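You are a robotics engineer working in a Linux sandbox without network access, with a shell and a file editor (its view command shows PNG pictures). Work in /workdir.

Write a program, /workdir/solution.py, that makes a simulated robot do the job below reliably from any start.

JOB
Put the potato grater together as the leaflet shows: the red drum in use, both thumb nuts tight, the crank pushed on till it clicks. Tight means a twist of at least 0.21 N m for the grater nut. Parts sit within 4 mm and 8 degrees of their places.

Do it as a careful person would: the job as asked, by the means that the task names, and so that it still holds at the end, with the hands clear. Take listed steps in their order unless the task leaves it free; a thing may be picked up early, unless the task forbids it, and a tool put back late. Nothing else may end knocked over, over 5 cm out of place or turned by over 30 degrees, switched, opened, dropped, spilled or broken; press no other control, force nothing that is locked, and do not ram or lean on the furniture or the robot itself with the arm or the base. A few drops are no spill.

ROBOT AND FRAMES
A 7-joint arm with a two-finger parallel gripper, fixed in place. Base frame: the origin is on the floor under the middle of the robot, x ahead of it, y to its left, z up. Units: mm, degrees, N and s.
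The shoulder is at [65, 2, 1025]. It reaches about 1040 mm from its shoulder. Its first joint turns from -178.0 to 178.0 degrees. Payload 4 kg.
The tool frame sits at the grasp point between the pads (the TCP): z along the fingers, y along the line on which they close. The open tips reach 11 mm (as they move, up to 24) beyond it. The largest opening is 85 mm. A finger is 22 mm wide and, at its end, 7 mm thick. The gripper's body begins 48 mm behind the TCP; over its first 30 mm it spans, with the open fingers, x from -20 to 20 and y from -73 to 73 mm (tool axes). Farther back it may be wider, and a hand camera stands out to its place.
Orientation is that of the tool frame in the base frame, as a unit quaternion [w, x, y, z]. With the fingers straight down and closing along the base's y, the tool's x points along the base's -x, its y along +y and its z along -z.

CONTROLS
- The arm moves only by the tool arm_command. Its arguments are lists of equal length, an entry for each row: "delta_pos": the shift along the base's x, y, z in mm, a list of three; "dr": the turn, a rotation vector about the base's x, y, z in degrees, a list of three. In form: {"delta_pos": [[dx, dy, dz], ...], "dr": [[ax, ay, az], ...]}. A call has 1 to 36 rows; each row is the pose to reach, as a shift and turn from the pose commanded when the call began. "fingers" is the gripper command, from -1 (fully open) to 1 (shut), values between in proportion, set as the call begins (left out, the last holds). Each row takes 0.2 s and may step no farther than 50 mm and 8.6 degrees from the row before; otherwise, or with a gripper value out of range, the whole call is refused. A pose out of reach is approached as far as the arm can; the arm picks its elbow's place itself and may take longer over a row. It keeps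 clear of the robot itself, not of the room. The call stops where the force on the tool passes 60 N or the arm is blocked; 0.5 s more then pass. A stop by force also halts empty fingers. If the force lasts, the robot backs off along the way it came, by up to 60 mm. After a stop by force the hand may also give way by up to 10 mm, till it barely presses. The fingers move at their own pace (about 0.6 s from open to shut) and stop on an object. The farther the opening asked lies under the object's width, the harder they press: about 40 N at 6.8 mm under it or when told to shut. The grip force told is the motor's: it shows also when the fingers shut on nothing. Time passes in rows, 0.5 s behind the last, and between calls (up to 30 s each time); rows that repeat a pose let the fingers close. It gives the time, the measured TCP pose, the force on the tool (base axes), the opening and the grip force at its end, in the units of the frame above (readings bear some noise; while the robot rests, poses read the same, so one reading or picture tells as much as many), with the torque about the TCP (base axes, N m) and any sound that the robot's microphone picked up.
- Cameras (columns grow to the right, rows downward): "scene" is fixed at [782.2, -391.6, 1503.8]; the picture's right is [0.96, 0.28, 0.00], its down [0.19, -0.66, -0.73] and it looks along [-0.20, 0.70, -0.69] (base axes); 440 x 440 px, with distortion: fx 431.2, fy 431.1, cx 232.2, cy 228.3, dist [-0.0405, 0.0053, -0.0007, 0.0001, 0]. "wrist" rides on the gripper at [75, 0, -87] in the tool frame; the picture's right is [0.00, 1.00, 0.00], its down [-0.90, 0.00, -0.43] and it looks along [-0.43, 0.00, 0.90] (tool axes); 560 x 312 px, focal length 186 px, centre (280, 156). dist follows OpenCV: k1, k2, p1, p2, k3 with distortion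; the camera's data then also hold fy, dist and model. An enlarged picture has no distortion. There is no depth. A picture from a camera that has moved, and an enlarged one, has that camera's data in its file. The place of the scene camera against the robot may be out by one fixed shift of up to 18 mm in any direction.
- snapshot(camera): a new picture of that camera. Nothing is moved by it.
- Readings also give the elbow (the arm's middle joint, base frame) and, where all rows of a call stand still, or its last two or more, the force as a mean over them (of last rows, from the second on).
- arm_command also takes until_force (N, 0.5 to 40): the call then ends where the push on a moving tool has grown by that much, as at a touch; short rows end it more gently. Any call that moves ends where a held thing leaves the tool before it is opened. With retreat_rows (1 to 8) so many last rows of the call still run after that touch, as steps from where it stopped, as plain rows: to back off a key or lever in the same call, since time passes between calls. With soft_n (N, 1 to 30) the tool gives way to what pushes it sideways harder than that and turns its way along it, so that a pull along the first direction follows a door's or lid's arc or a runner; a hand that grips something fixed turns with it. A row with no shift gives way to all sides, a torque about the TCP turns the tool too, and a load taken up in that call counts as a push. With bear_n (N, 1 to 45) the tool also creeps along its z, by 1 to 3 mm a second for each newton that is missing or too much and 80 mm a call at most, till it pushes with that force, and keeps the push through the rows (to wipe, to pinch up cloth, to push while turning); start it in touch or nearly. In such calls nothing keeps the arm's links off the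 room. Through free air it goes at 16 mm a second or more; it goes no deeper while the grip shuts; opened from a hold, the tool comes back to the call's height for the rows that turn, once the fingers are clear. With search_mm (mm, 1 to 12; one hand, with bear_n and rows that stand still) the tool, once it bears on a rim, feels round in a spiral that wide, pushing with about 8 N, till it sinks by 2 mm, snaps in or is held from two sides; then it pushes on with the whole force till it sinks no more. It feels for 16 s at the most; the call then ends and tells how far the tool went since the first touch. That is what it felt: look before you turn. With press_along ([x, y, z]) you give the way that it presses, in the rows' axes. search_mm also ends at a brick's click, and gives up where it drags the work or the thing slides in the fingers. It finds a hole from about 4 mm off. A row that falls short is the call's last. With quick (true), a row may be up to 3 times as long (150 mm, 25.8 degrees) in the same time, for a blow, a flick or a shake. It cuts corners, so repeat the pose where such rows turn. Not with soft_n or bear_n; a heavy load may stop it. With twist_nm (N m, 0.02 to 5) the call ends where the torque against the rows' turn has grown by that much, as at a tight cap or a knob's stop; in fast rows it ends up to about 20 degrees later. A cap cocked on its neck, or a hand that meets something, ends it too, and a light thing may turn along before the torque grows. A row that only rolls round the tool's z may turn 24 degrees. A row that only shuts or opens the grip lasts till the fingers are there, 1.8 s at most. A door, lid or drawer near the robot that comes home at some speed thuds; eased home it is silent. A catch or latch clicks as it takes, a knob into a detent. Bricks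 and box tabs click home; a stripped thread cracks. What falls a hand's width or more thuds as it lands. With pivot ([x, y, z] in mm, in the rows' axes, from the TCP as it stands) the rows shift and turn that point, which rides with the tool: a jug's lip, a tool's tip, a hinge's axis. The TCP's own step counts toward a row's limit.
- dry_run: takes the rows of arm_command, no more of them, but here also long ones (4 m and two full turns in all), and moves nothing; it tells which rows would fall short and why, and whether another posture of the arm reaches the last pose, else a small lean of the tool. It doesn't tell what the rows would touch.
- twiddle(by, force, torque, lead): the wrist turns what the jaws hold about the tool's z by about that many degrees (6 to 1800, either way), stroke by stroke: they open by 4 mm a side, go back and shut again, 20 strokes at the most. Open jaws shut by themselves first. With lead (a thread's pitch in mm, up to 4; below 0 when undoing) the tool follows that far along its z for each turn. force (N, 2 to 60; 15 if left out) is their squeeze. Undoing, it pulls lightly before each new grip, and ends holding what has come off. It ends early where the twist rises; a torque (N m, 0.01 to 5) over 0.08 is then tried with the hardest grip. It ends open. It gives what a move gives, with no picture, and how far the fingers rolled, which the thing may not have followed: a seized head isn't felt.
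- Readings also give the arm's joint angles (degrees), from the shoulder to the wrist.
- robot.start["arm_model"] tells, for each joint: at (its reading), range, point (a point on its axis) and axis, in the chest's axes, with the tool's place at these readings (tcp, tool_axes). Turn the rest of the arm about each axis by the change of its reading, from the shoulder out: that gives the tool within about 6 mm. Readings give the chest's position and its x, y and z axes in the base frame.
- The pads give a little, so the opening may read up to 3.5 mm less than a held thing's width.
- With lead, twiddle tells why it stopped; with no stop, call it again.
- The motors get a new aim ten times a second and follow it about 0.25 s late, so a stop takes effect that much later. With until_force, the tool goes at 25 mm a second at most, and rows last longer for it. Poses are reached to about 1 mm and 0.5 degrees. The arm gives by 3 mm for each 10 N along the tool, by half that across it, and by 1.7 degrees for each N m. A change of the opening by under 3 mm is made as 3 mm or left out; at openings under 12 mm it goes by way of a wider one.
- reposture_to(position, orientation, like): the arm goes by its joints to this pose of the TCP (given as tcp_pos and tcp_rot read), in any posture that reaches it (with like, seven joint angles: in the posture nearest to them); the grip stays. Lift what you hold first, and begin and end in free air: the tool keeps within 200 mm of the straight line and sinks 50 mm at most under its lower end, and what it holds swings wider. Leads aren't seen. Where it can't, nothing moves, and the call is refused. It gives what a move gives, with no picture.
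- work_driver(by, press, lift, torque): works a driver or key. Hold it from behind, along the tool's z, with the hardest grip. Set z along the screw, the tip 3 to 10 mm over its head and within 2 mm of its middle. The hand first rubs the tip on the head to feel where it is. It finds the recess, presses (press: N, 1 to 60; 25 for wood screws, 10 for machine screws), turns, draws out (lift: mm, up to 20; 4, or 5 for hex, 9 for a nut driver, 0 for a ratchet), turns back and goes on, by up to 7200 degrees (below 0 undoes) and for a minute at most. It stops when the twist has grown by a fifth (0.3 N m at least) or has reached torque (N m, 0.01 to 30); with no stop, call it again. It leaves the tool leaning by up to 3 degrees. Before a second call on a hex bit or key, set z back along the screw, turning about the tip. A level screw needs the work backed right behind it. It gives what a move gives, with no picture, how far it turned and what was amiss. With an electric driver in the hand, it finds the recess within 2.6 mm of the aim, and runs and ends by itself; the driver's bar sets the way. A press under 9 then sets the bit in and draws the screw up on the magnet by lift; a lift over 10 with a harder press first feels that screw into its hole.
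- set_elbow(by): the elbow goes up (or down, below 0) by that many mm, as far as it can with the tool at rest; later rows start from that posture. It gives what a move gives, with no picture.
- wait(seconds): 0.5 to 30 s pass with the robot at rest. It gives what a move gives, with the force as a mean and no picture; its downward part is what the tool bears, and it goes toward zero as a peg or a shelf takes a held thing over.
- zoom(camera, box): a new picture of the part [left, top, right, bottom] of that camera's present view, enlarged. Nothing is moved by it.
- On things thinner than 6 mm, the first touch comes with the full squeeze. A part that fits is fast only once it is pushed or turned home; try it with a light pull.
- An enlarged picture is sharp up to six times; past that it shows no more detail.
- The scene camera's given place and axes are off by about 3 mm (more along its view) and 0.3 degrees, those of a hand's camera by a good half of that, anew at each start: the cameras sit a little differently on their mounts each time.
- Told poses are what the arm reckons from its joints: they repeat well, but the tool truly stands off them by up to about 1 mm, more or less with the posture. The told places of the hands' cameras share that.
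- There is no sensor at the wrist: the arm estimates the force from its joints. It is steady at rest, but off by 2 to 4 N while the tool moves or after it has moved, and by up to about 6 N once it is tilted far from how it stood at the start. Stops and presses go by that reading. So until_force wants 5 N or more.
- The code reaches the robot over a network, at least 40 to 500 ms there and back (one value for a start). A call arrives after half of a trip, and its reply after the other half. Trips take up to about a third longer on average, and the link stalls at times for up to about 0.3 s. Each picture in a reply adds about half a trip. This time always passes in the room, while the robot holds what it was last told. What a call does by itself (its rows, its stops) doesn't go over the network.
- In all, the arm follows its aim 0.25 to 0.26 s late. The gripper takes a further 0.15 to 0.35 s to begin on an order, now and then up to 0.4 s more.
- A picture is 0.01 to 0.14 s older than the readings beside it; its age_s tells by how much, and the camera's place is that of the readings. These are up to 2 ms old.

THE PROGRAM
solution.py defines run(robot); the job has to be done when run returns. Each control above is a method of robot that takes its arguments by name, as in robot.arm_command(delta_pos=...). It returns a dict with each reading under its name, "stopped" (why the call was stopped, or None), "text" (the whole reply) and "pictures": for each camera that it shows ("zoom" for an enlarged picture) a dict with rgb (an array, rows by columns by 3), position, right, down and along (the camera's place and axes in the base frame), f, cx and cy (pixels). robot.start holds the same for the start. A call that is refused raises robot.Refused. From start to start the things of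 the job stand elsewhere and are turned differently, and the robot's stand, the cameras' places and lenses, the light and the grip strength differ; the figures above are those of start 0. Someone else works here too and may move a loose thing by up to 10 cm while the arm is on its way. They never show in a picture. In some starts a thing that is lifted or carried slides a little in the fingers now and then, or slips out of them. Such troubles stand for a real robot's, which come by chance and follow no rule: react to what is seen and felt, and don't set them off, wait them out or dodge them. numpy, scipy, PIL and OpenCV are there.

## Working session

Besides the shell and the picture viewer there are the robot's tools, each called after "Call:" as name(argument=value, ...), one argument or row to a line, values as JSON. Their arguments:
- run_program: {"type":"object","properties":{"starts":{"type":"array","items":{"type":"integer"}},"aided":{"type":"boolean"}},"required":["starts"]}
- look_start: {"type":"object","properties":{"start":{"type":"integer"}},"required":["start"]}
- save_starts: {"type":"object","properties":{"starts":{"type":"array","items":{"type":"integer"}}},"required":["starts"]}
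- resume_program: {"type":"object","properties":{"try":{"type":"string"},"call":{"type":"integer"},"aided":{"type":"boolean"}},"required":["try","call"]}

Start 0 reads:
time_s: 0.0
tcp_pos: [430.3, -34.2, 1055.4]
tcp_rot: [0.0, 0.0, 1.0, 0.0]
contact_force: [0.0, 0.0, 0.0]
torque: [0.0, 0.0, 0.0]
width: 85.2
finger_force: 0.1
joint angles: [117.1, -42.2, 77.4, 96.3, 41.0, 93.7, 139.3]
elbow: [195.8, -243.1, 1341.0]
chest position: [0.1, -0.2, 1024.8]
chest axes: [[1.0, 0.0, 0.0], [0.0, 1.0, 0.0], [0.0, 0.0, 1.0]]
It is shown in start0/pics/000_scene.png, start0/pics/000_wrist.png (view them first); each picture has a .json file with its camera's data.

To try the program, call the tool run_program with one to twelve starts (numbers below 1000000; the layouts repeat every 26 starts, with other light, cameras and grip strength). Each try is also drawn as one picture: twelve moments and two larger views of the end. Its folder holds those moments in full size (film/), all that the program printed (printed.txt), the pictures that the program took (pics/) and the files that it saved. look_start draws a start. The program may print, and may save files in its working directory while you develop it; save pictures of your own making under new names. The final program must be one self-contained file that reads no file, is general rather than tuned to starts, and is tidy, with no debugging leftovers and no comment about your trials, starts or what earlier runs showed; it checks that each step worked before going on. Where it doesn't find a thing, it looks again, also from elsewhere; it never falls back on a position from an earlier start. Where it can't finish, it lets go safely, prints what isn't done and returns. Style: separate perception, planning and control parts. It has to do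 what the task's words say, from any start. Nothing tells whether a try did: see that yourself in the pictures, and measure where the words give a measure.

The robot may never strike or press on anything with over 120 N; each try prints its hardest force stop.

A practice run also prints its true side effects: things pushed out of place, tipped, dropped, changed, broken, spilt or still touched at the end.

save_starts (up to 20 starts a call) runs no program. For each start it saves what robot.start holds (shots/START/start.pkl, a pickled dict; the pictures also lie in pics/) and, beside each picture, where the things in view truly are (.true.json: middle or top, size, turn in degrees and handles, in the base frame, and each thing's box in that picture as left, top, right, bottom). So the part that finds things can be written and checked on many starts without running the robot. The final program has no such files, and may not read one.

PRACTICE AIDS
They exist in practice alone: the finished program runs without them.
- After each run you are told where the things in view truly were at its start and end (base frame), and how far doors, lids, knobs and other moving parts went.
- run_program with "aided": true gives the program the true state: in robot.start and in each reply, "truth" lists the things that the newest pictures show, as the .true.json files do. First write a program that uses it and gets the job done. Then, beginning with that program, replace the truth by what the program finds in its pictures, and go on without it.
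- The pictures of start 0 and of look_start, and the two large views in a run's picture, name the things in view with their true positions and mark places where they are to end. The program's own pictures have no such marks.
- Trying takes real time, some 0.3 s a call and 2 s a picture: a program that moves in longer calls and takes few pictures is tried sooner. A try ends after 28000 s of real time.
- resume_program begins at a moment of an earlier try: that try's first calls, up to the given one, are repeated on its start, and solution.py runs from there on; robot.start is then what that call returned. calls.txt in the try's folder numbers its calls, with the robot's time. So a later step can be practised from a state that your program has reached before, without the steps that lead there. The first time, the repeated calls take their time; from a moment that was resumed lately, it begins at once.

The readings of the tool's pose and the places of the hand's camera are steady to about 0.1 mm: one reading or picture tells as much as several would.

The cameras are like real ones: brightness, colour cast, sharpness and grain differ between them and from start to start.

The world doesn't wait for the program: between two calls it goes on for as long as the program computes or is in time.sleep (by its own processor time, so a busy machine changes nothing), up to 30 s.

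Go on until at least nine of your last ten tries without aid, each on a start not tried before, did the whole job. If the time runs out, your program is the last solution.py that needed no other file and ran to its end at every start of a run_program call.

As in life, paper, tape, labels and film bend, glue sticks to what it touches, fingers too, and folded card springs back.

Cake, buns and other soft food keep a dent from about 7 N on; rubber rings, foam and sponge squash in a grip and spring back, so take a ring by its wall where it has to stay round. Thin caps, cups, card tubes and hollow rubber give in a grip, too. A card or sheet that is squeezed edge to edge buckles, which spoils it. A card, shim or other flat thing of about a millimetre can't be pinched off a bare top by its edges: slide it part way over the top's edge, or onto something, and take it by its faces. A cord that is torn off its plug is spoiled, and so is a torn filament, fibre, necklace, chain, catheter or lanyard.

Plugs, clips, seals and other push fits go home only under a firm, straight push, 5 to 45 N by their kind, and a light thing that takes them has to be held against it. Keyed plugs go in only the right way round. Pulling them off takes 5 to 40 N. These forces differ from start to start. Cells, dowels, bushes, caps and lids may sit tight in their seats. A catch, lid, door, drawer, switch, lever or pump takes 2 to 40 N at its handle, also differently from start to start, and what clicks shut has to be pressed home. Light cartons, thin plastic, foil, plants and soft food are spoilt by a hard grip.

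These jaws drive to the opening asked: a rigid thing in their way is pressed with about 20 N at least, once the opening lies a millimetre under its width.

```bash
cd /workdir; ls -laR . | head -50; cat start0/pics/*.json
```

```text
.:
total 16
drwxr-xr-x  4 agent agent 4096 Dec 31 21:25 .
drwxr-xr-x 22 root  root  4096 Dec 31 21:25 ..
drwxr-xr-x  2 agent agent 4096 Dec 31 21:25 pics
drwxr-xr-x  3 agent agent 4096 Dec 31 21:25 start0

./pics:
total 8
drwxr-xr-x 2 agent agent 4096 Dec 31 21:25 .
drwxr-xr-x 4 agent agent 4096 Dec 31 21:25 ..

./start0:
total 12
drwxr-xr-x 3 agent agent 4096 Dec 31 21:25 .
drwxr-xr-x 4 agent agent 4096 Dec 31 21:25 ..
drwxr-xr-x 2 agent agent 4096 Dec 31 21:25 pics

./start0/pics:
total 592
drwxr-xr-x 2 agent agent   4096 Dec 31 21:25 .
drwxr-xr-x 3 agent agent   4096 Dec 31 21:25 ..
-rw-r--r-- 1 agent agent    270 Jan  1  1970 000_scene.json
-rw-r--r-- 1 agent agent 330807 Jan  1  1970 000_scene.png
-rw-r--r-- 1 agent agent    192 Jan  1  1970 000_wrist.json
-rw-r--r-- 1 agent agent 254091 Jan  1  1970 000_wrist.png
{"position": [782.2, -391.6, 1503.8], "right": [0.96, 0.28, 0.0], "down": [0.1922, -0.6592, -0.727], "along": [-0.2036, 0.6979, -0.6866], "f": 431.2, "cx": 232.2, "cy": 228.3, "fy": 431.1, "dist": [-0.0405, 0.0053, -0.0007, 0.0001, 0], "model": "radial", "age_s": 0.093}{"position": [355.1, -34.6, 1143.2], "right": [0.0016, 1.0, 0.0016], "down": [0.9026, -0.0022, 0.4305], "along": [0.4305, 0.0008, -0.9026], "f": 186.5, "cx": 280.0, "cy": 156.0, "age_s": 0.09}
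```

View /workdir/start0/pics/000_scene.png

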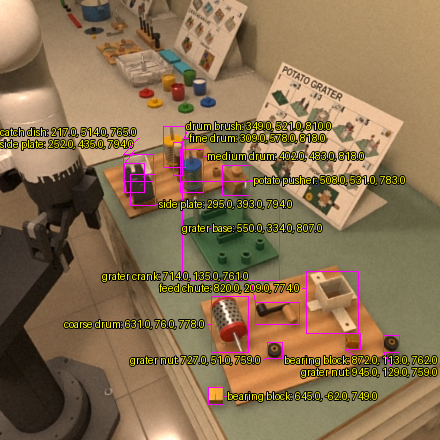

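View /workdir/start0/pics/000_wrist.png

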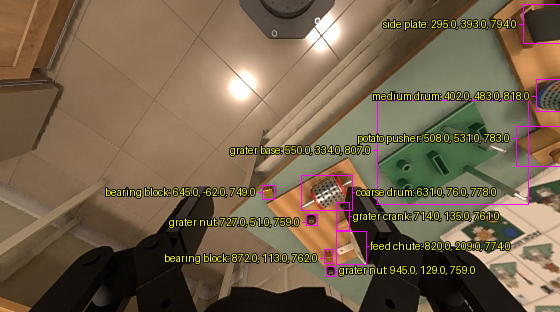

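Call:
save_starts(
  starts=[0,1,2,3,4,5,6,7,8,9,10,11,12],
)

```text
shots/0: start.pkl, pics/000_scene.true.json, pics/000_wrist.true.json
shots/1: start.pkl, pics/000_scene.true.json, pics/000_wrist.true.json
shots/2: start.pkl, pics/000_scene.true.json, pics/000_wrist.true.json
shots/3: start.pkl, pics/000_scene.true.json, pics/000_wrist.true.json
shots/4: start.pkl, pics/000_scene.true.json, pics/000_wrist.true.json
shots/5: start.pkl, pics/000_scene.true.json, pics/000_wrist.true.json
shots/6: start.pkl, pics/000_scene.true.json, pics/000_wrist.true.json
shots/7: start.pkl, pics/000_scene.true.json, pics/000_wrist.true.json
shots/8: start.pkl, pics/000_scene.true.json, pics/000_wrist.true.json
shots/9: start.pkl, pics/000_scene.true.json, pics/000_wrist.true.json
shots/10: start.pkl, pics/000_scene.true.json, pics/000_wrist.true.json
shots/11: start.pkl, pics/000_scene.true.json, pics/000_wrist.true.json
shots/12: start.pkl, pics/000_scene.true.json, pics/000_wrist.true.json
```

```bash
cd /workdir; cat > solution.py <<'EOF'
import numpy as np
from PIL import Image
def run(robot):
    print(robot.start.keys())
    print(robot.start['text'] if 'text' in robot.start else None)
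    print(robot.start['arm_model'])
    print(robot.start.get('truth'))
    for box in ([245,55,415,225],[260,60,340,140],[320,80,400,160],[245,110,325,190],[305,140,385,220],[180,180,290,290],[200,285,280,365],[290,260,370,340],[110,130,210,230],[160,120,260,220],[245,290,315,360],[330,310,410,390]):
        r=robot.zoom(camera='scene',box=box)
        print(r['text'])
        p=r['pictures']['zoom']
        print({k:(v.shape if k=='rgb' else v) for k,v in p.items()})
EOF
nproc; free -g; python3 -c "import cv2,scipy,numpy;print(cv2.__version__,scipy.__version__,numpy.__version__)"; pip list 2>/dev/null
```

```text
2
               total        used        free      shared  buff/cache   available
Mem:               3           0           3           0           0           3
Swap:              0           0           0
4.12.0 1.16.1 2.3.5
```

Call:
run_program(
  starts=[0],
  aided=true,
)

```text
start 0: the program ran to its end; ended at 1 s after 12 calls; force stops 0; side effects: none; picture: runs/002_start0/film.png
truly, at the start (base frame, mm): grater base middle [550.0, 334.0, 807.0], turned 133.0 degrees; side plate middle [252.0, 435.0, 794.0], turned -44.0 degrees; bearing block middle [645.0, -62.0, 749.0], turned -32.0 degrees; fine drum middle [309.0, 578.0, 818.0], turned -134.0 degrees; side plate middle [295.0, 393.0, 794.0], turned -44.0 degrees; bearing block middle [872.0, 113.0, 762.0], turned -81.0 degrees; medium drum middle [402.0, 483.0, 818.0], turned -90.0 degrees; catch dish middle [217.0, 514.0, 765.0], turned 36.0 degrees; coarse drum middle [631.0, 76.0, 778.0], turned -145.0 degrees; feed chute middle [820.0, 209.0, 774.0], turned 35.0 degrees; potato pusher middle [508.0, 531.0, 783.0], turned -35.0 degrees; drum brush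 middle [349.0, 521.0, 810.0], turned -44.0 degrees; grater nut middle [727.0, 51.0, 759.0], turned -36.0 degrees; grater nut middle [945.0, 129.0, 759.0], turned 123.0 degrees; grater crank middle [714.0, 135.0, 761.0], turned 35.0 degrees
truly, at the end (base frame, mm): grater base middle [550.0, 334.0, 807.0], turned 133.0 degrees; side plate middle [252.0, 435.0, 794.0], turned -44.0 degrees; bearing block middle [645.0, -62.0, 749.0], turned -32.0 degrees; fine drum middle [309.0, 578.0, 818.0], turned -134.0 degrees; side plate middle [295.0, 393.0, 794.0], turned -44.0 degrees; bearing block middle [872.0, 113.0, 762.0], turned -81.0 degrees; medium drum middle [402.0, 483.0, 818.0], turned -90.0 degrees; catch dish middle [217.0, 514.0, 765.0], turned 36.0 degrees; coarse drum middle [631.0, 76.0, 778.0], turned -145.0 degrees; feed chute middle [820.0, 209.0, 774.0], turned 35.0 degrees; potato pusher middle [508.0, 531.0, 783.0], turned -35.0 degrees; drum brush middle [349.0, 521.0, 810.0], turned -44.0 degrees; grater nut middle [727.0, 51.0, 759.0], turned -36.0 degrees; grater nut middle [945.0, 129.0, 759.0], turned 123.0 degrees; grater crank middle [714.0, 135.0, 761.0], turned 35.0 degrees
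0.6592, -0.727 ]), 'along': array([-0.2036,  0.6979, -0.6866]), 'f': 2357.5, 'cx': -69.8, 'cy': 649.3, 'age_s': 0.101, 'rgb': (440, 440, 3)}
5.44 times; it has an f, cx and cy of its own
{'position': array([ 782.2, -391.6, 1503.8]), 'right': array([0.96, 0.28, 0.  ]), 'down': array([ 0.1922, -0.6592, -0.727 ]), 'along': array([-0.2036,  0.6979, -0.6866]), 'f': 2344.9, 'cx': -396.4, 'cy': 484.1, 'age_s': 0.091, 'rgb': (440, 440, 3)}
3.99 times; it has an f, cx and cy of its own
{'position': array([ 782.2, -391.6, 1503.8]), 'right': array([0.96, 0.28, 0.  ]), 'down': array([ 0.1922, -0.6592, -0.727 ]), 'along': array([-0.2036,  0.6979, -0.6866]), 'f': 1721.4, 'cx': 208.7, 'cy': 193.0, 'age_s': 0.101, 'rgb': (440, 440, 3)}
5.46 times; it has an f, cx and cy of its own
{'position': array([ 782.2, -391.6, 1503.8]), 'right': array([0.96, 0.28, 0.  ]), 'down': array([ 0.1922, -0.6592, -0.727 ]), 'along': array([-0.2036,  0.6979, -0.6866]), 'f': 2352.5, 'cx': 177.0, 'cy': -309.9, 'age_s': 0.102, 'rgb': (440, 440, 3)}
5.44 times; it has an f, cx and cy of its own
{'position': array([ 782.2, -391.6, 1503.8]), 'right': array([0.96, 0.28, 0.  ]), 'down': array([ 0.1922, -0.6592, -0.727 ]), 'along': array([-0.2036,  0.6979, -0.6866]), 'f': 2344.9, 'cx': -314.6, 'cy': -172.4, 'age_s': 0.112, 'rgb': (440, 440, 3)}
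4.37 times; it has an f, cx and cy of its own
{'position': array([ 782.2, -391.6, 1503.8]), 'right': array([0.96, 0.28, 0.  ]), 'down': array([ 0.1922, -0.6592, -0.727 ]), 'along': array([-0.2036,  0.6979, -0.6866]), 'f': 1885.6, 'cx': 537.1, 'cy': 432.2, 'age_s': 0.102, 'rgb': (440, 440, 3)}
4.38 times; it has an f, cx and cy of its own
{'position': array([ 782.2, -391.6, 1503.8]), 'right': array([0.96, 0.28, 0.  ]), 'down': array([ 0.1922, -0.6592, -0.727 ]), 'along': array([-0.2036,  0.6979, -0.6866]), 'f': 1890.5, 'cx': 317.7, 'cy': 476.2, 'age_s': 0.103, 'rgb': (440, 440, 3)}
6.22 times; it has an f, cx and cy of its own
{'position': array([ 782.2, -391.6, 1503.8]), 'right': array([0.96, 0.28, 0.  ]), 'down': array([ 0.1922, -0.6592, -0.727 ]), 'along': array([-0.2036,  0.6979, -0.6866]), 'f': 2683.2, 'cx': -78.9, 'cy': -384.7, 'age_s': 0.113, 'rgb': (440, 440, 3)}
5.38 times; it has an f, cx and cy of its own
{'position': array([ 782.2, -391.6, 1503.8]), 'right': array([0.96, 0.28, 0.  ]), 'down': array([ 0.1922, -0.6592, -0.727 ]), 'along': array([-0.2036,  0.6979, -0.6866]), 'f': 2317.7, 'cx': -527.9, 'cy': -441.1, 'age_s': 0.113, 'rgb': (440, 440, 3)}
```

```bash
cd /workdir; ls -R runs | head -60; head -c 9000 runs/002_start0/printed.txt; echo; cat shots/0/pics/000_scene.true.json
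```

```text
runs:
002_start0

runs/002_start0:
calls.txt
film
film.png
pics
printed.txt
solution.py

runs/002_start0/film:
00_0s.png
01_0s.png
02_0s.png
03_0s.png
04_0s.png
05_0s.png
06_1s.png
07_1s.png
08_1s.png
09_1s.png
10_1s.png
11_1s.png

runs/002_start0/pics:
000_scene.json
000_scene.png
000_wrist.json
000_wrist.png
001_zoom.json
001_zoom.png
002_zoom.json
002_zoom.png
003_zoom.json
003_zoom.png
004_zoom.json
004_zoom.png
005_zoom.json
005_zoom.png
006_zoom.json
006_zoom.png
007_zoom.json
007_zoom.png
008_zoom.json
008_zoom.png
009_zoom.json
009_zoom.png
010_zoom.json
010_zoom.png
011_zoom.json
011_zoom.png
012_zoom.json
012_zoom.png
dict_keys(['stopped', 'text', 'time_s', 'tcp_pos', 'tcp_rot', 'contact_force', 'torque', 'width', 'finger_force', 'joint angles', 'elbow', 'chest position', 'chest axes', 'truth', 'pictures', 'arm_model'])
time_s: 0.0
tcp_pos: [430.3, -34.2, 1055.4]
tcp_rot: [0.0, 0.0, 1.0, 0.0]
contact_force: [0.0, 0.0, 0.0]
torque: [0.0, 0.0, 0.0]
width: 85.2
finger_force: 0.1
joint angles: [117.1, -42.2, 77.4, 96.3, 41.0, 93.7, 139.3]
elbow: [195.8, -243.1, 1341.0]
chest position: [0.1, -0.2, 1024.8]
chest axes: [[1.0, 0.0, 0.0], [0.0, 1.0, 0.0], [0.0, 0.0, 1.0]]
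{'at': [117.13, -42.19, 77.42, 96.32, 41.04, 93.67, 139.33], 'range': [[-175.0, 175.0], [-126.0, 126.0], [-175.0, 175.0], [2.0, 145.0], [-175.0, 175.0], [-117.0, 117.0], [-175.0, 175.0]], 'point': [[60.0, 0.0, -128.4], [64.8, 2.5, 0.0], [134.9, -120.4, 155.9], [196.0, -242.7, 315.9], [350.3, -103.5, 333.4], [430.3, -34.5, 340.2], [430.2, -34.3, 172.7]], 'axis': [[0.0, 0.0, 1.0], [-0.89, -0.456, 0.0], [-0.3062, 0.5977, -0.7409], [-0.5235, 0.5443, 0.6555], [-0.7565, -0.6508, -0.0638], [-0.6522, 0.7581, 0.0003], [0.0004, 0.0, 1.0]], 'slides': [False, False, False, False, False, False, False], 'tcp': [430.1, -34.3, 30.7], 'tool_axes': [[-1.0, -0.0006, 0.0004], [-0.0006, 1.0, 0.0], [-0.0004, 0.0, -1.0]]}
[{'name': 'grater base', 'centre': [550.0, 334.0, 807.0], 'size': [220.0, 164.0, 135.0], 'yaw': 133.0, 'tilt': 0, 'foot_top_z': [740.0, 875.0]}, {'name': 'side plate', 'centre': [252.0, 435.0, 794.0], 'size': [8.0, 56.0, 89.0], 'yaw': -44.0, 'tilt': 0, 'foot_top_z': [750.0, 839.0]}, {'name': 'bearing block', 'centre': [645.0, -62.0, 749.0], 'size': [18.0, 24.0, 25.0], 'yaw': -32.0, 'tilt': 90, 'foot_top_z': [740.0, 758.0]}, {'name': 'fine drum', 'centre': [309.0, 578.0, 818.0], 'size': [56.0, 56.0, 136.0], 'yaw': -134.0, 'tilt': 0, 'foot_top_z': [750.0, 886.0]}, {'name': 'side plate', 'centre': [295.0, 393.0, 794.0], 'size': [8.0, 56.0, 89.0], 'yaw': -44.0, 'tilt': 0, 'foot_top_z': [750.0, 839.0]}, {'name': 'bearing block', 'centre': [872.0, 113.0, 762.0], 'size': [18.0, 24.0, 25.0], 'yaw': -81.0, 'tilt': 0, 'foot_top_z': [750.0, 775.0]}, {'name': 'medium drum', 'centre': [402.0, 483.0, 818.0], 'size': [56.0, 56.0, 136.0], 'yaw': -90.0, 'tilt': 0, 'foot_top_z': [750.0, 886.0]}, {'name': 'catch dish', 'centre': [217.0, 514.0, 765.0], 'size': [70.0, 100.0, 30.0], 'yaw': 36.0, 'tilt':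 0, 'foot_top_z': [750.0, 780.0]}, {'name': 'coarse drum', 'centre': [631.0, 76.0, 778.0], 'size': [56.0, 56.0, 136.0], 'yaw': -145.0, 'tilt': 90, 'foot_top_z': [749.0, 807.0]}, {'name': 'feed chute', 'centre': [820.0, 209.0, 774.0], 'size': [112.0, 160.0, 48.0], 'yaw': 35.0, 'tilt': 0, 'foot_top_z': [750.0, 798.0]}, {'name': 'potato pusher', 'centre': [508.0, 531.0, 783.0], 'size': [60.0, 48.0, 76.0], 'yaw': -35.0, 'tilt': 15, 'foot_top_z': [738.0, 827.0]}, {'name': 'drum brush', 'centre': [349.0, 521.0, 810.0], 'size': [22.0, 22.0, 121.0], 'yaw': -44.0, 'tilt': 0, 'foot_top_z': [750.0, 871.0]}, {'name': 'grater nut', 'centre': [727.0, 51.0, 759.0], 'size': [28.0, 28.0, 18.0], 'yaw': -36.0, 'tilt': 0, 'foot_top_z': [750.0, 768.0]}, {'name': 'grater nut', 'centre': [945.0, 129.0, 759.0], 'size': [28.0, 28.0, 18.0], 'yaw': 123.0, 'tilt': 0, 'foot_top_z': [750.0, 768.0]}, {'name': 'grater crank', 'centre': [714.0, 135.0, 761.0], 'size': [74.0, 23.0, 58.0], 'yaw': 35.0, 'tilt': 90, 'foot_top_z': [750.0, 773.0]}]
2.55 times; it has an f, cx and cy of its own
{'position': array([ 782.2, -391.6, 1503.8]), 'right': array([0.96, 0.28, 0.  ]), 'down': array([ 0.1922, -0.6592, -0.727 ]), 'along': array([-0.2036,  0.6979, -0.6866]), 'f': 1100.7, 'cx': -32.8, 'cy': 448.0, 'age_s': 0.11, 'rgb': (440, 440, 3)}
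5.42 times; it has an f, cx and cy of its own
{'position': array([ 782.2, -391.6, 1503.8]), 'right': array([0.96, 0.28, 0.  ]), 'down': array([ 0.1922, -0.6592, -0.727 ]), 'along': array([-0.2036,  0.6979, -0.6866]), 'f': 2337.4, 'cx': -150.0, 'cy': 919.3, 'age_s': 0.11, 'rgb': (440, 440, 3)}
5.40 times; it has an f, cx and cy of its own
{'position': array([ 782.2, -391.6, 1503.8]), 'right': array([0.96, 0.28, 0.  ]), 'down': array([ 0.1922, -0.6592, -0.727 ]), 'along': array([-0.2036,  0.6979, -0.6866]), 'f': 2327.5, 'cx': -475.1, 'cy': 809.0, 'age_s': 0.11, 'rgb': (440, 440, 3)}
5.47 times; it has an f, cx and cy of its own
{'position': array([ 782.2, -391.6, 1503.8]), 'right': array([0.96, 0.28, 0.  ]), 'down': array([ 0.1922, -0.6592, -0.727 ]), 'along': array([-0.2036,  0.6979, -0.6866]), 'f': 2357.5, 'cx': -69.8, 'cy': 649.3, 'age_s': 0.101, 'rgb': (440, 440, 3)}
5.44 times; it has an f, cx and cy of its own
{'position': array([ 782.2, -391.6, 1503.8]), 'right': array([0.96, 0.28, 0.  ]), 'down': array([ 0.1922, -0.6592, -0.727 ]), 'along': array([-0.2036,  0.6979, -0.6866]), 'f': 2344.9, 'cx': -396.4, 'cy': 484.1, 'age_s': 0.091, 'rgb': (440, 440, 3)}
3.99 times; it has an f, cx and cy of its own
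{'position': array([ 782.2, -391.6, 1503.8]), 'right': array([0.96, 0.28, 0.  ]), 'down': array([ 0.1922, -0.6592, -0.727 ]), 'along': array([-0.2036,  0.6979, -0.6866]), 'f': 1721.4, 'cx': 208.7, 'cy': 193.0, 'age_s': 0.101, 'rgb': (440, 440, 3)}
5.46 times; it has an f, cx and cy of its own
{'position': array([ 782.2, -391.6, 1503.8]), 'right': array([0.96, 0.28, 0.  ]), 'down': array([ 0.1922, -0.6592, -0.727 ]), 'along': array([-0.2036,  0.6979, -0.6866]), 'f': 2352.5, 'cx': 177.0, 'cy': -309.9, 'age_s': 0.102, 'rgb': (440, 440, 3)}
5.44 times; it has an f, cx and cy of its own
{'position': array([ 782.2, -391.6, 1503.8]), 'right': array([0.96, 0.28, 0.  ]), 'down': array([ 0.1922, -0.6592, -0.727 ]), 'along': array([-0.2036,  0.6979, -0.6866]), 'f': 2344.9, 'cx': -314.6, 'cy': -172.4, 'age_s': 0.112, 'rgb': (440, 440, 3)}
4.37 times; it has an f, cx and cy of its own
{'position': array([ 782.2, -391.6, 1503.8]), 'right': array([0.96, 0.28, 0.  ]), 'down': array([ 0.1922, -0.6592, -0.727 ]), 'along': array([-0.2036,  0.6979, -0.6866]), 'f': 1885.6, 'cx': 537.1, 'cy': 432.2, 'age_s': 0.102, 'rgb': (440, 440, 3)}
4.38 times; it has an f, cx and cy of its own
{'position': array([ 782.2, -391.6, 1503.8]), 'right': array([0.96, 0.28, 0.  ]), 'down': array([ 0.1922, -0.6592, -0.727 ]), 'along': array([-0.2036,  0.6979, -0.6866]), 'f': 1890.5, 'cx': 317.7, 'cy': 476.2, 'age_s': 0.103, 'rgb': (440, 440, 3)}
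6.22 times; it has an f, cx and cy of its own
{'position': array([ 782.2, -391.6, 1503.8]), 'right': array([0.96, 0.28, 0.  ]), 'down': array([ 0.1922, -0.6592, -0.727 ]), 'along': array([-0.2036,  0.6979, -0.6866]), 'f': 2683.2, 'cx': -78.9, 'cy': -384.7, 'age_s': 0.113, 'rgb': (440, 440, 3)}
5.38 times; it has an f, cx and cy of its own
{'position': array([ 782.2, -391.6, 1503.8]), 'right': array([0.96, 0.28, 0.  ]), 'down': array([ 0.1922, -0.6592, -0.727 ]), 'along': array([-0.2036,  0.6979, -0.6866]), 'f': 2317.7, 'cx': -527.9, 'cy': -441.1, 'age_s': 0.113, 'rgb': (440, 440, 3)}

{"time_s": 0.0, "things": [{"name": "grater base", "centre": [550.0, 334.0, 807.0], "size": [220.0, 164.0, 135.0], "yaw": 133.0, "tilt": 0, "foot_top_z": [740.0, 875.0], "box": [182, 181, 279, 280]}, {"name": "side plate", "centre": [252.0, 435.0, 794.0], "size": [8.0, 56.0, 89.0], "yaw": -44.0, "tilt": 0, "foot_top_z": [750.0, 839.0], "box": [124, 163, 144, 192]}, {"name": "bearing block", "centre": [645.0, -62.0, 749.0], "size": [18.0, 24.0, 25.0], "yaw": -32.0, "tilt": 90, "foot_top_z": [740.0, 758.0], "box": [208, 387, 223, 404]}, {"name": "fine drum", "centre": [309.0, 578.0, 818.0], "size": [56.0, 56.0, 136.0], "yaw": -134.0, "tilt": 0, "foot_top_z": [750.0, 886.0], "box": [163, 126, 185, 167]}, {"name": "side plate", "centre": [295.0, 393.0, 794.0], "size": [8.0, 56.0, 89.0], "yaw": -44.0, "tilt": 0, "foot_top_z": [750.0, 839.0], "box": [130, 174, 155, 205]}, {"name": "bearing block", "centre": [872.0, 113.0, 762.0], "size": [18.0, 24.0, 25.0], "yaw": -81.0, "tilt": 0, "foot_top_z": [750.0, 775.0], "box": [345, 333, 360, 349]}, {"name": "medium drum", "centre": [402.0, 483.0, 818.0], "size": [56.0, 56.0, 136.0], "yaw": -90.0, "tilt": 0, "foot_top_z": [750.0, 886.0], "box": [180, 149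, 203, 192]}, {"name": "catch dish", "centre": [217.0, 514.0, 765.0], "size": [70.0, 100.0, 30.0], "yaw": 36.0, "tilt": 0, "foot_top_z": [750.0, 780.0], "box": [123, 154, 153, 181]}, {"name": "coarse drum", "centre": [631.0, 76.0, 778.0], "size": [56.0, 56.0, 136.0], "yaw": -145.0, "tilt": 90, "foot_top_z": [749.0, 807.0], "box": [211, 296, 248, 352]}, {"name": "feed chute", "centre": [820.0, 209.0, 774.0], "size": [112.0, 160.0, 48.0], "yaw": 35.0, "tilt": 0, "foot_top_z": [750.0, 798.0], "box": [306, 271, 358, 333]}, {"name": "potato pusher", "centre": [508.0, 531.0, 783.0], "size": [60.0, 48.0, 76.0], "yaw": -35.0, "tilt": 15, "foot_top_z": [738.0, 827.0], "box": [222, 165, 249, 195]}, {"name": "drum brush", "centre": [349.0, 521.0, 810.0], "size": [22.0, 22.0, 121.0], "yaw": -44.0, "tilt": 0, "foot_top_z": [750.0, 871.0], "box": [173, 142, 182, 175]}, {"name": "grater nut", "centre": [727.0, 51.0, 759.0], "size": [28.0, 28.0, 18.0], "yaw": -36.0, "tilt": 0, "foot_top_z": [750.0, 768.0], "box": [267, 342, 282, 358]}, {"name": "grater nut", "centre": [945.0, 129.0, 759.0], "size": [28.0, 28.0, 18.0], "yaw": 123.0, "tilt": 0, "foot_top_z": [750.0, 768.0], "box": [383, 335, 399, 352]}, {"name": "grater crank", "centre": [714.0, 135.0, 761.0], "size": [74.0, 23.0, 58.0], "yaw": 35.0, "tilt": 90, "foot_top_z": [750.0, 773.0], "box": [255, 302, 299, 324]}]}
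```

```bash
cd /workdir; mkdir -p tmp; cat > mont.py <<'EOF'
import sys
from PIL import Image
def mont(files,out,cols=3,scale=1):
    ims=[Image.open(f).convert('RGB') for f in files]
    ims=[i.resize((int(i.width*scale),int(i.height*scale)),Image.LANCZOS) for i in ims]
    w=max(i.width for i in ims);h=max(i.height for i in ims)
    rows=(len(ims)+cols-1)//cols
    M=Image.new('RGB',(w*cols,h*rows))
    for k,i in enumerate(ims): M.paste(i,((k%cols)*w,(k//cols)*h))
    M.save(out)
if __name__=='__main__':
    mont(sys.argv[4:],sys.argv[1],int(sys.argv[2]),float(sys.argv[3]))
EOF
python3 mont.py tmp/a.png 1 2.2 runs/002_start0/pics/001_zoom.png; python3 mont.py tmp/b.png 2 1.5 runs/002_start0/pics/00[2-5]_zoom.png;  python3 mont.py tmp/c.png 3 1.2 runs/002_start0/pics/00[6-9]_zoom.png runs/002_start0/pics/01[01]_zoom.png
```

```text
(no output)
```

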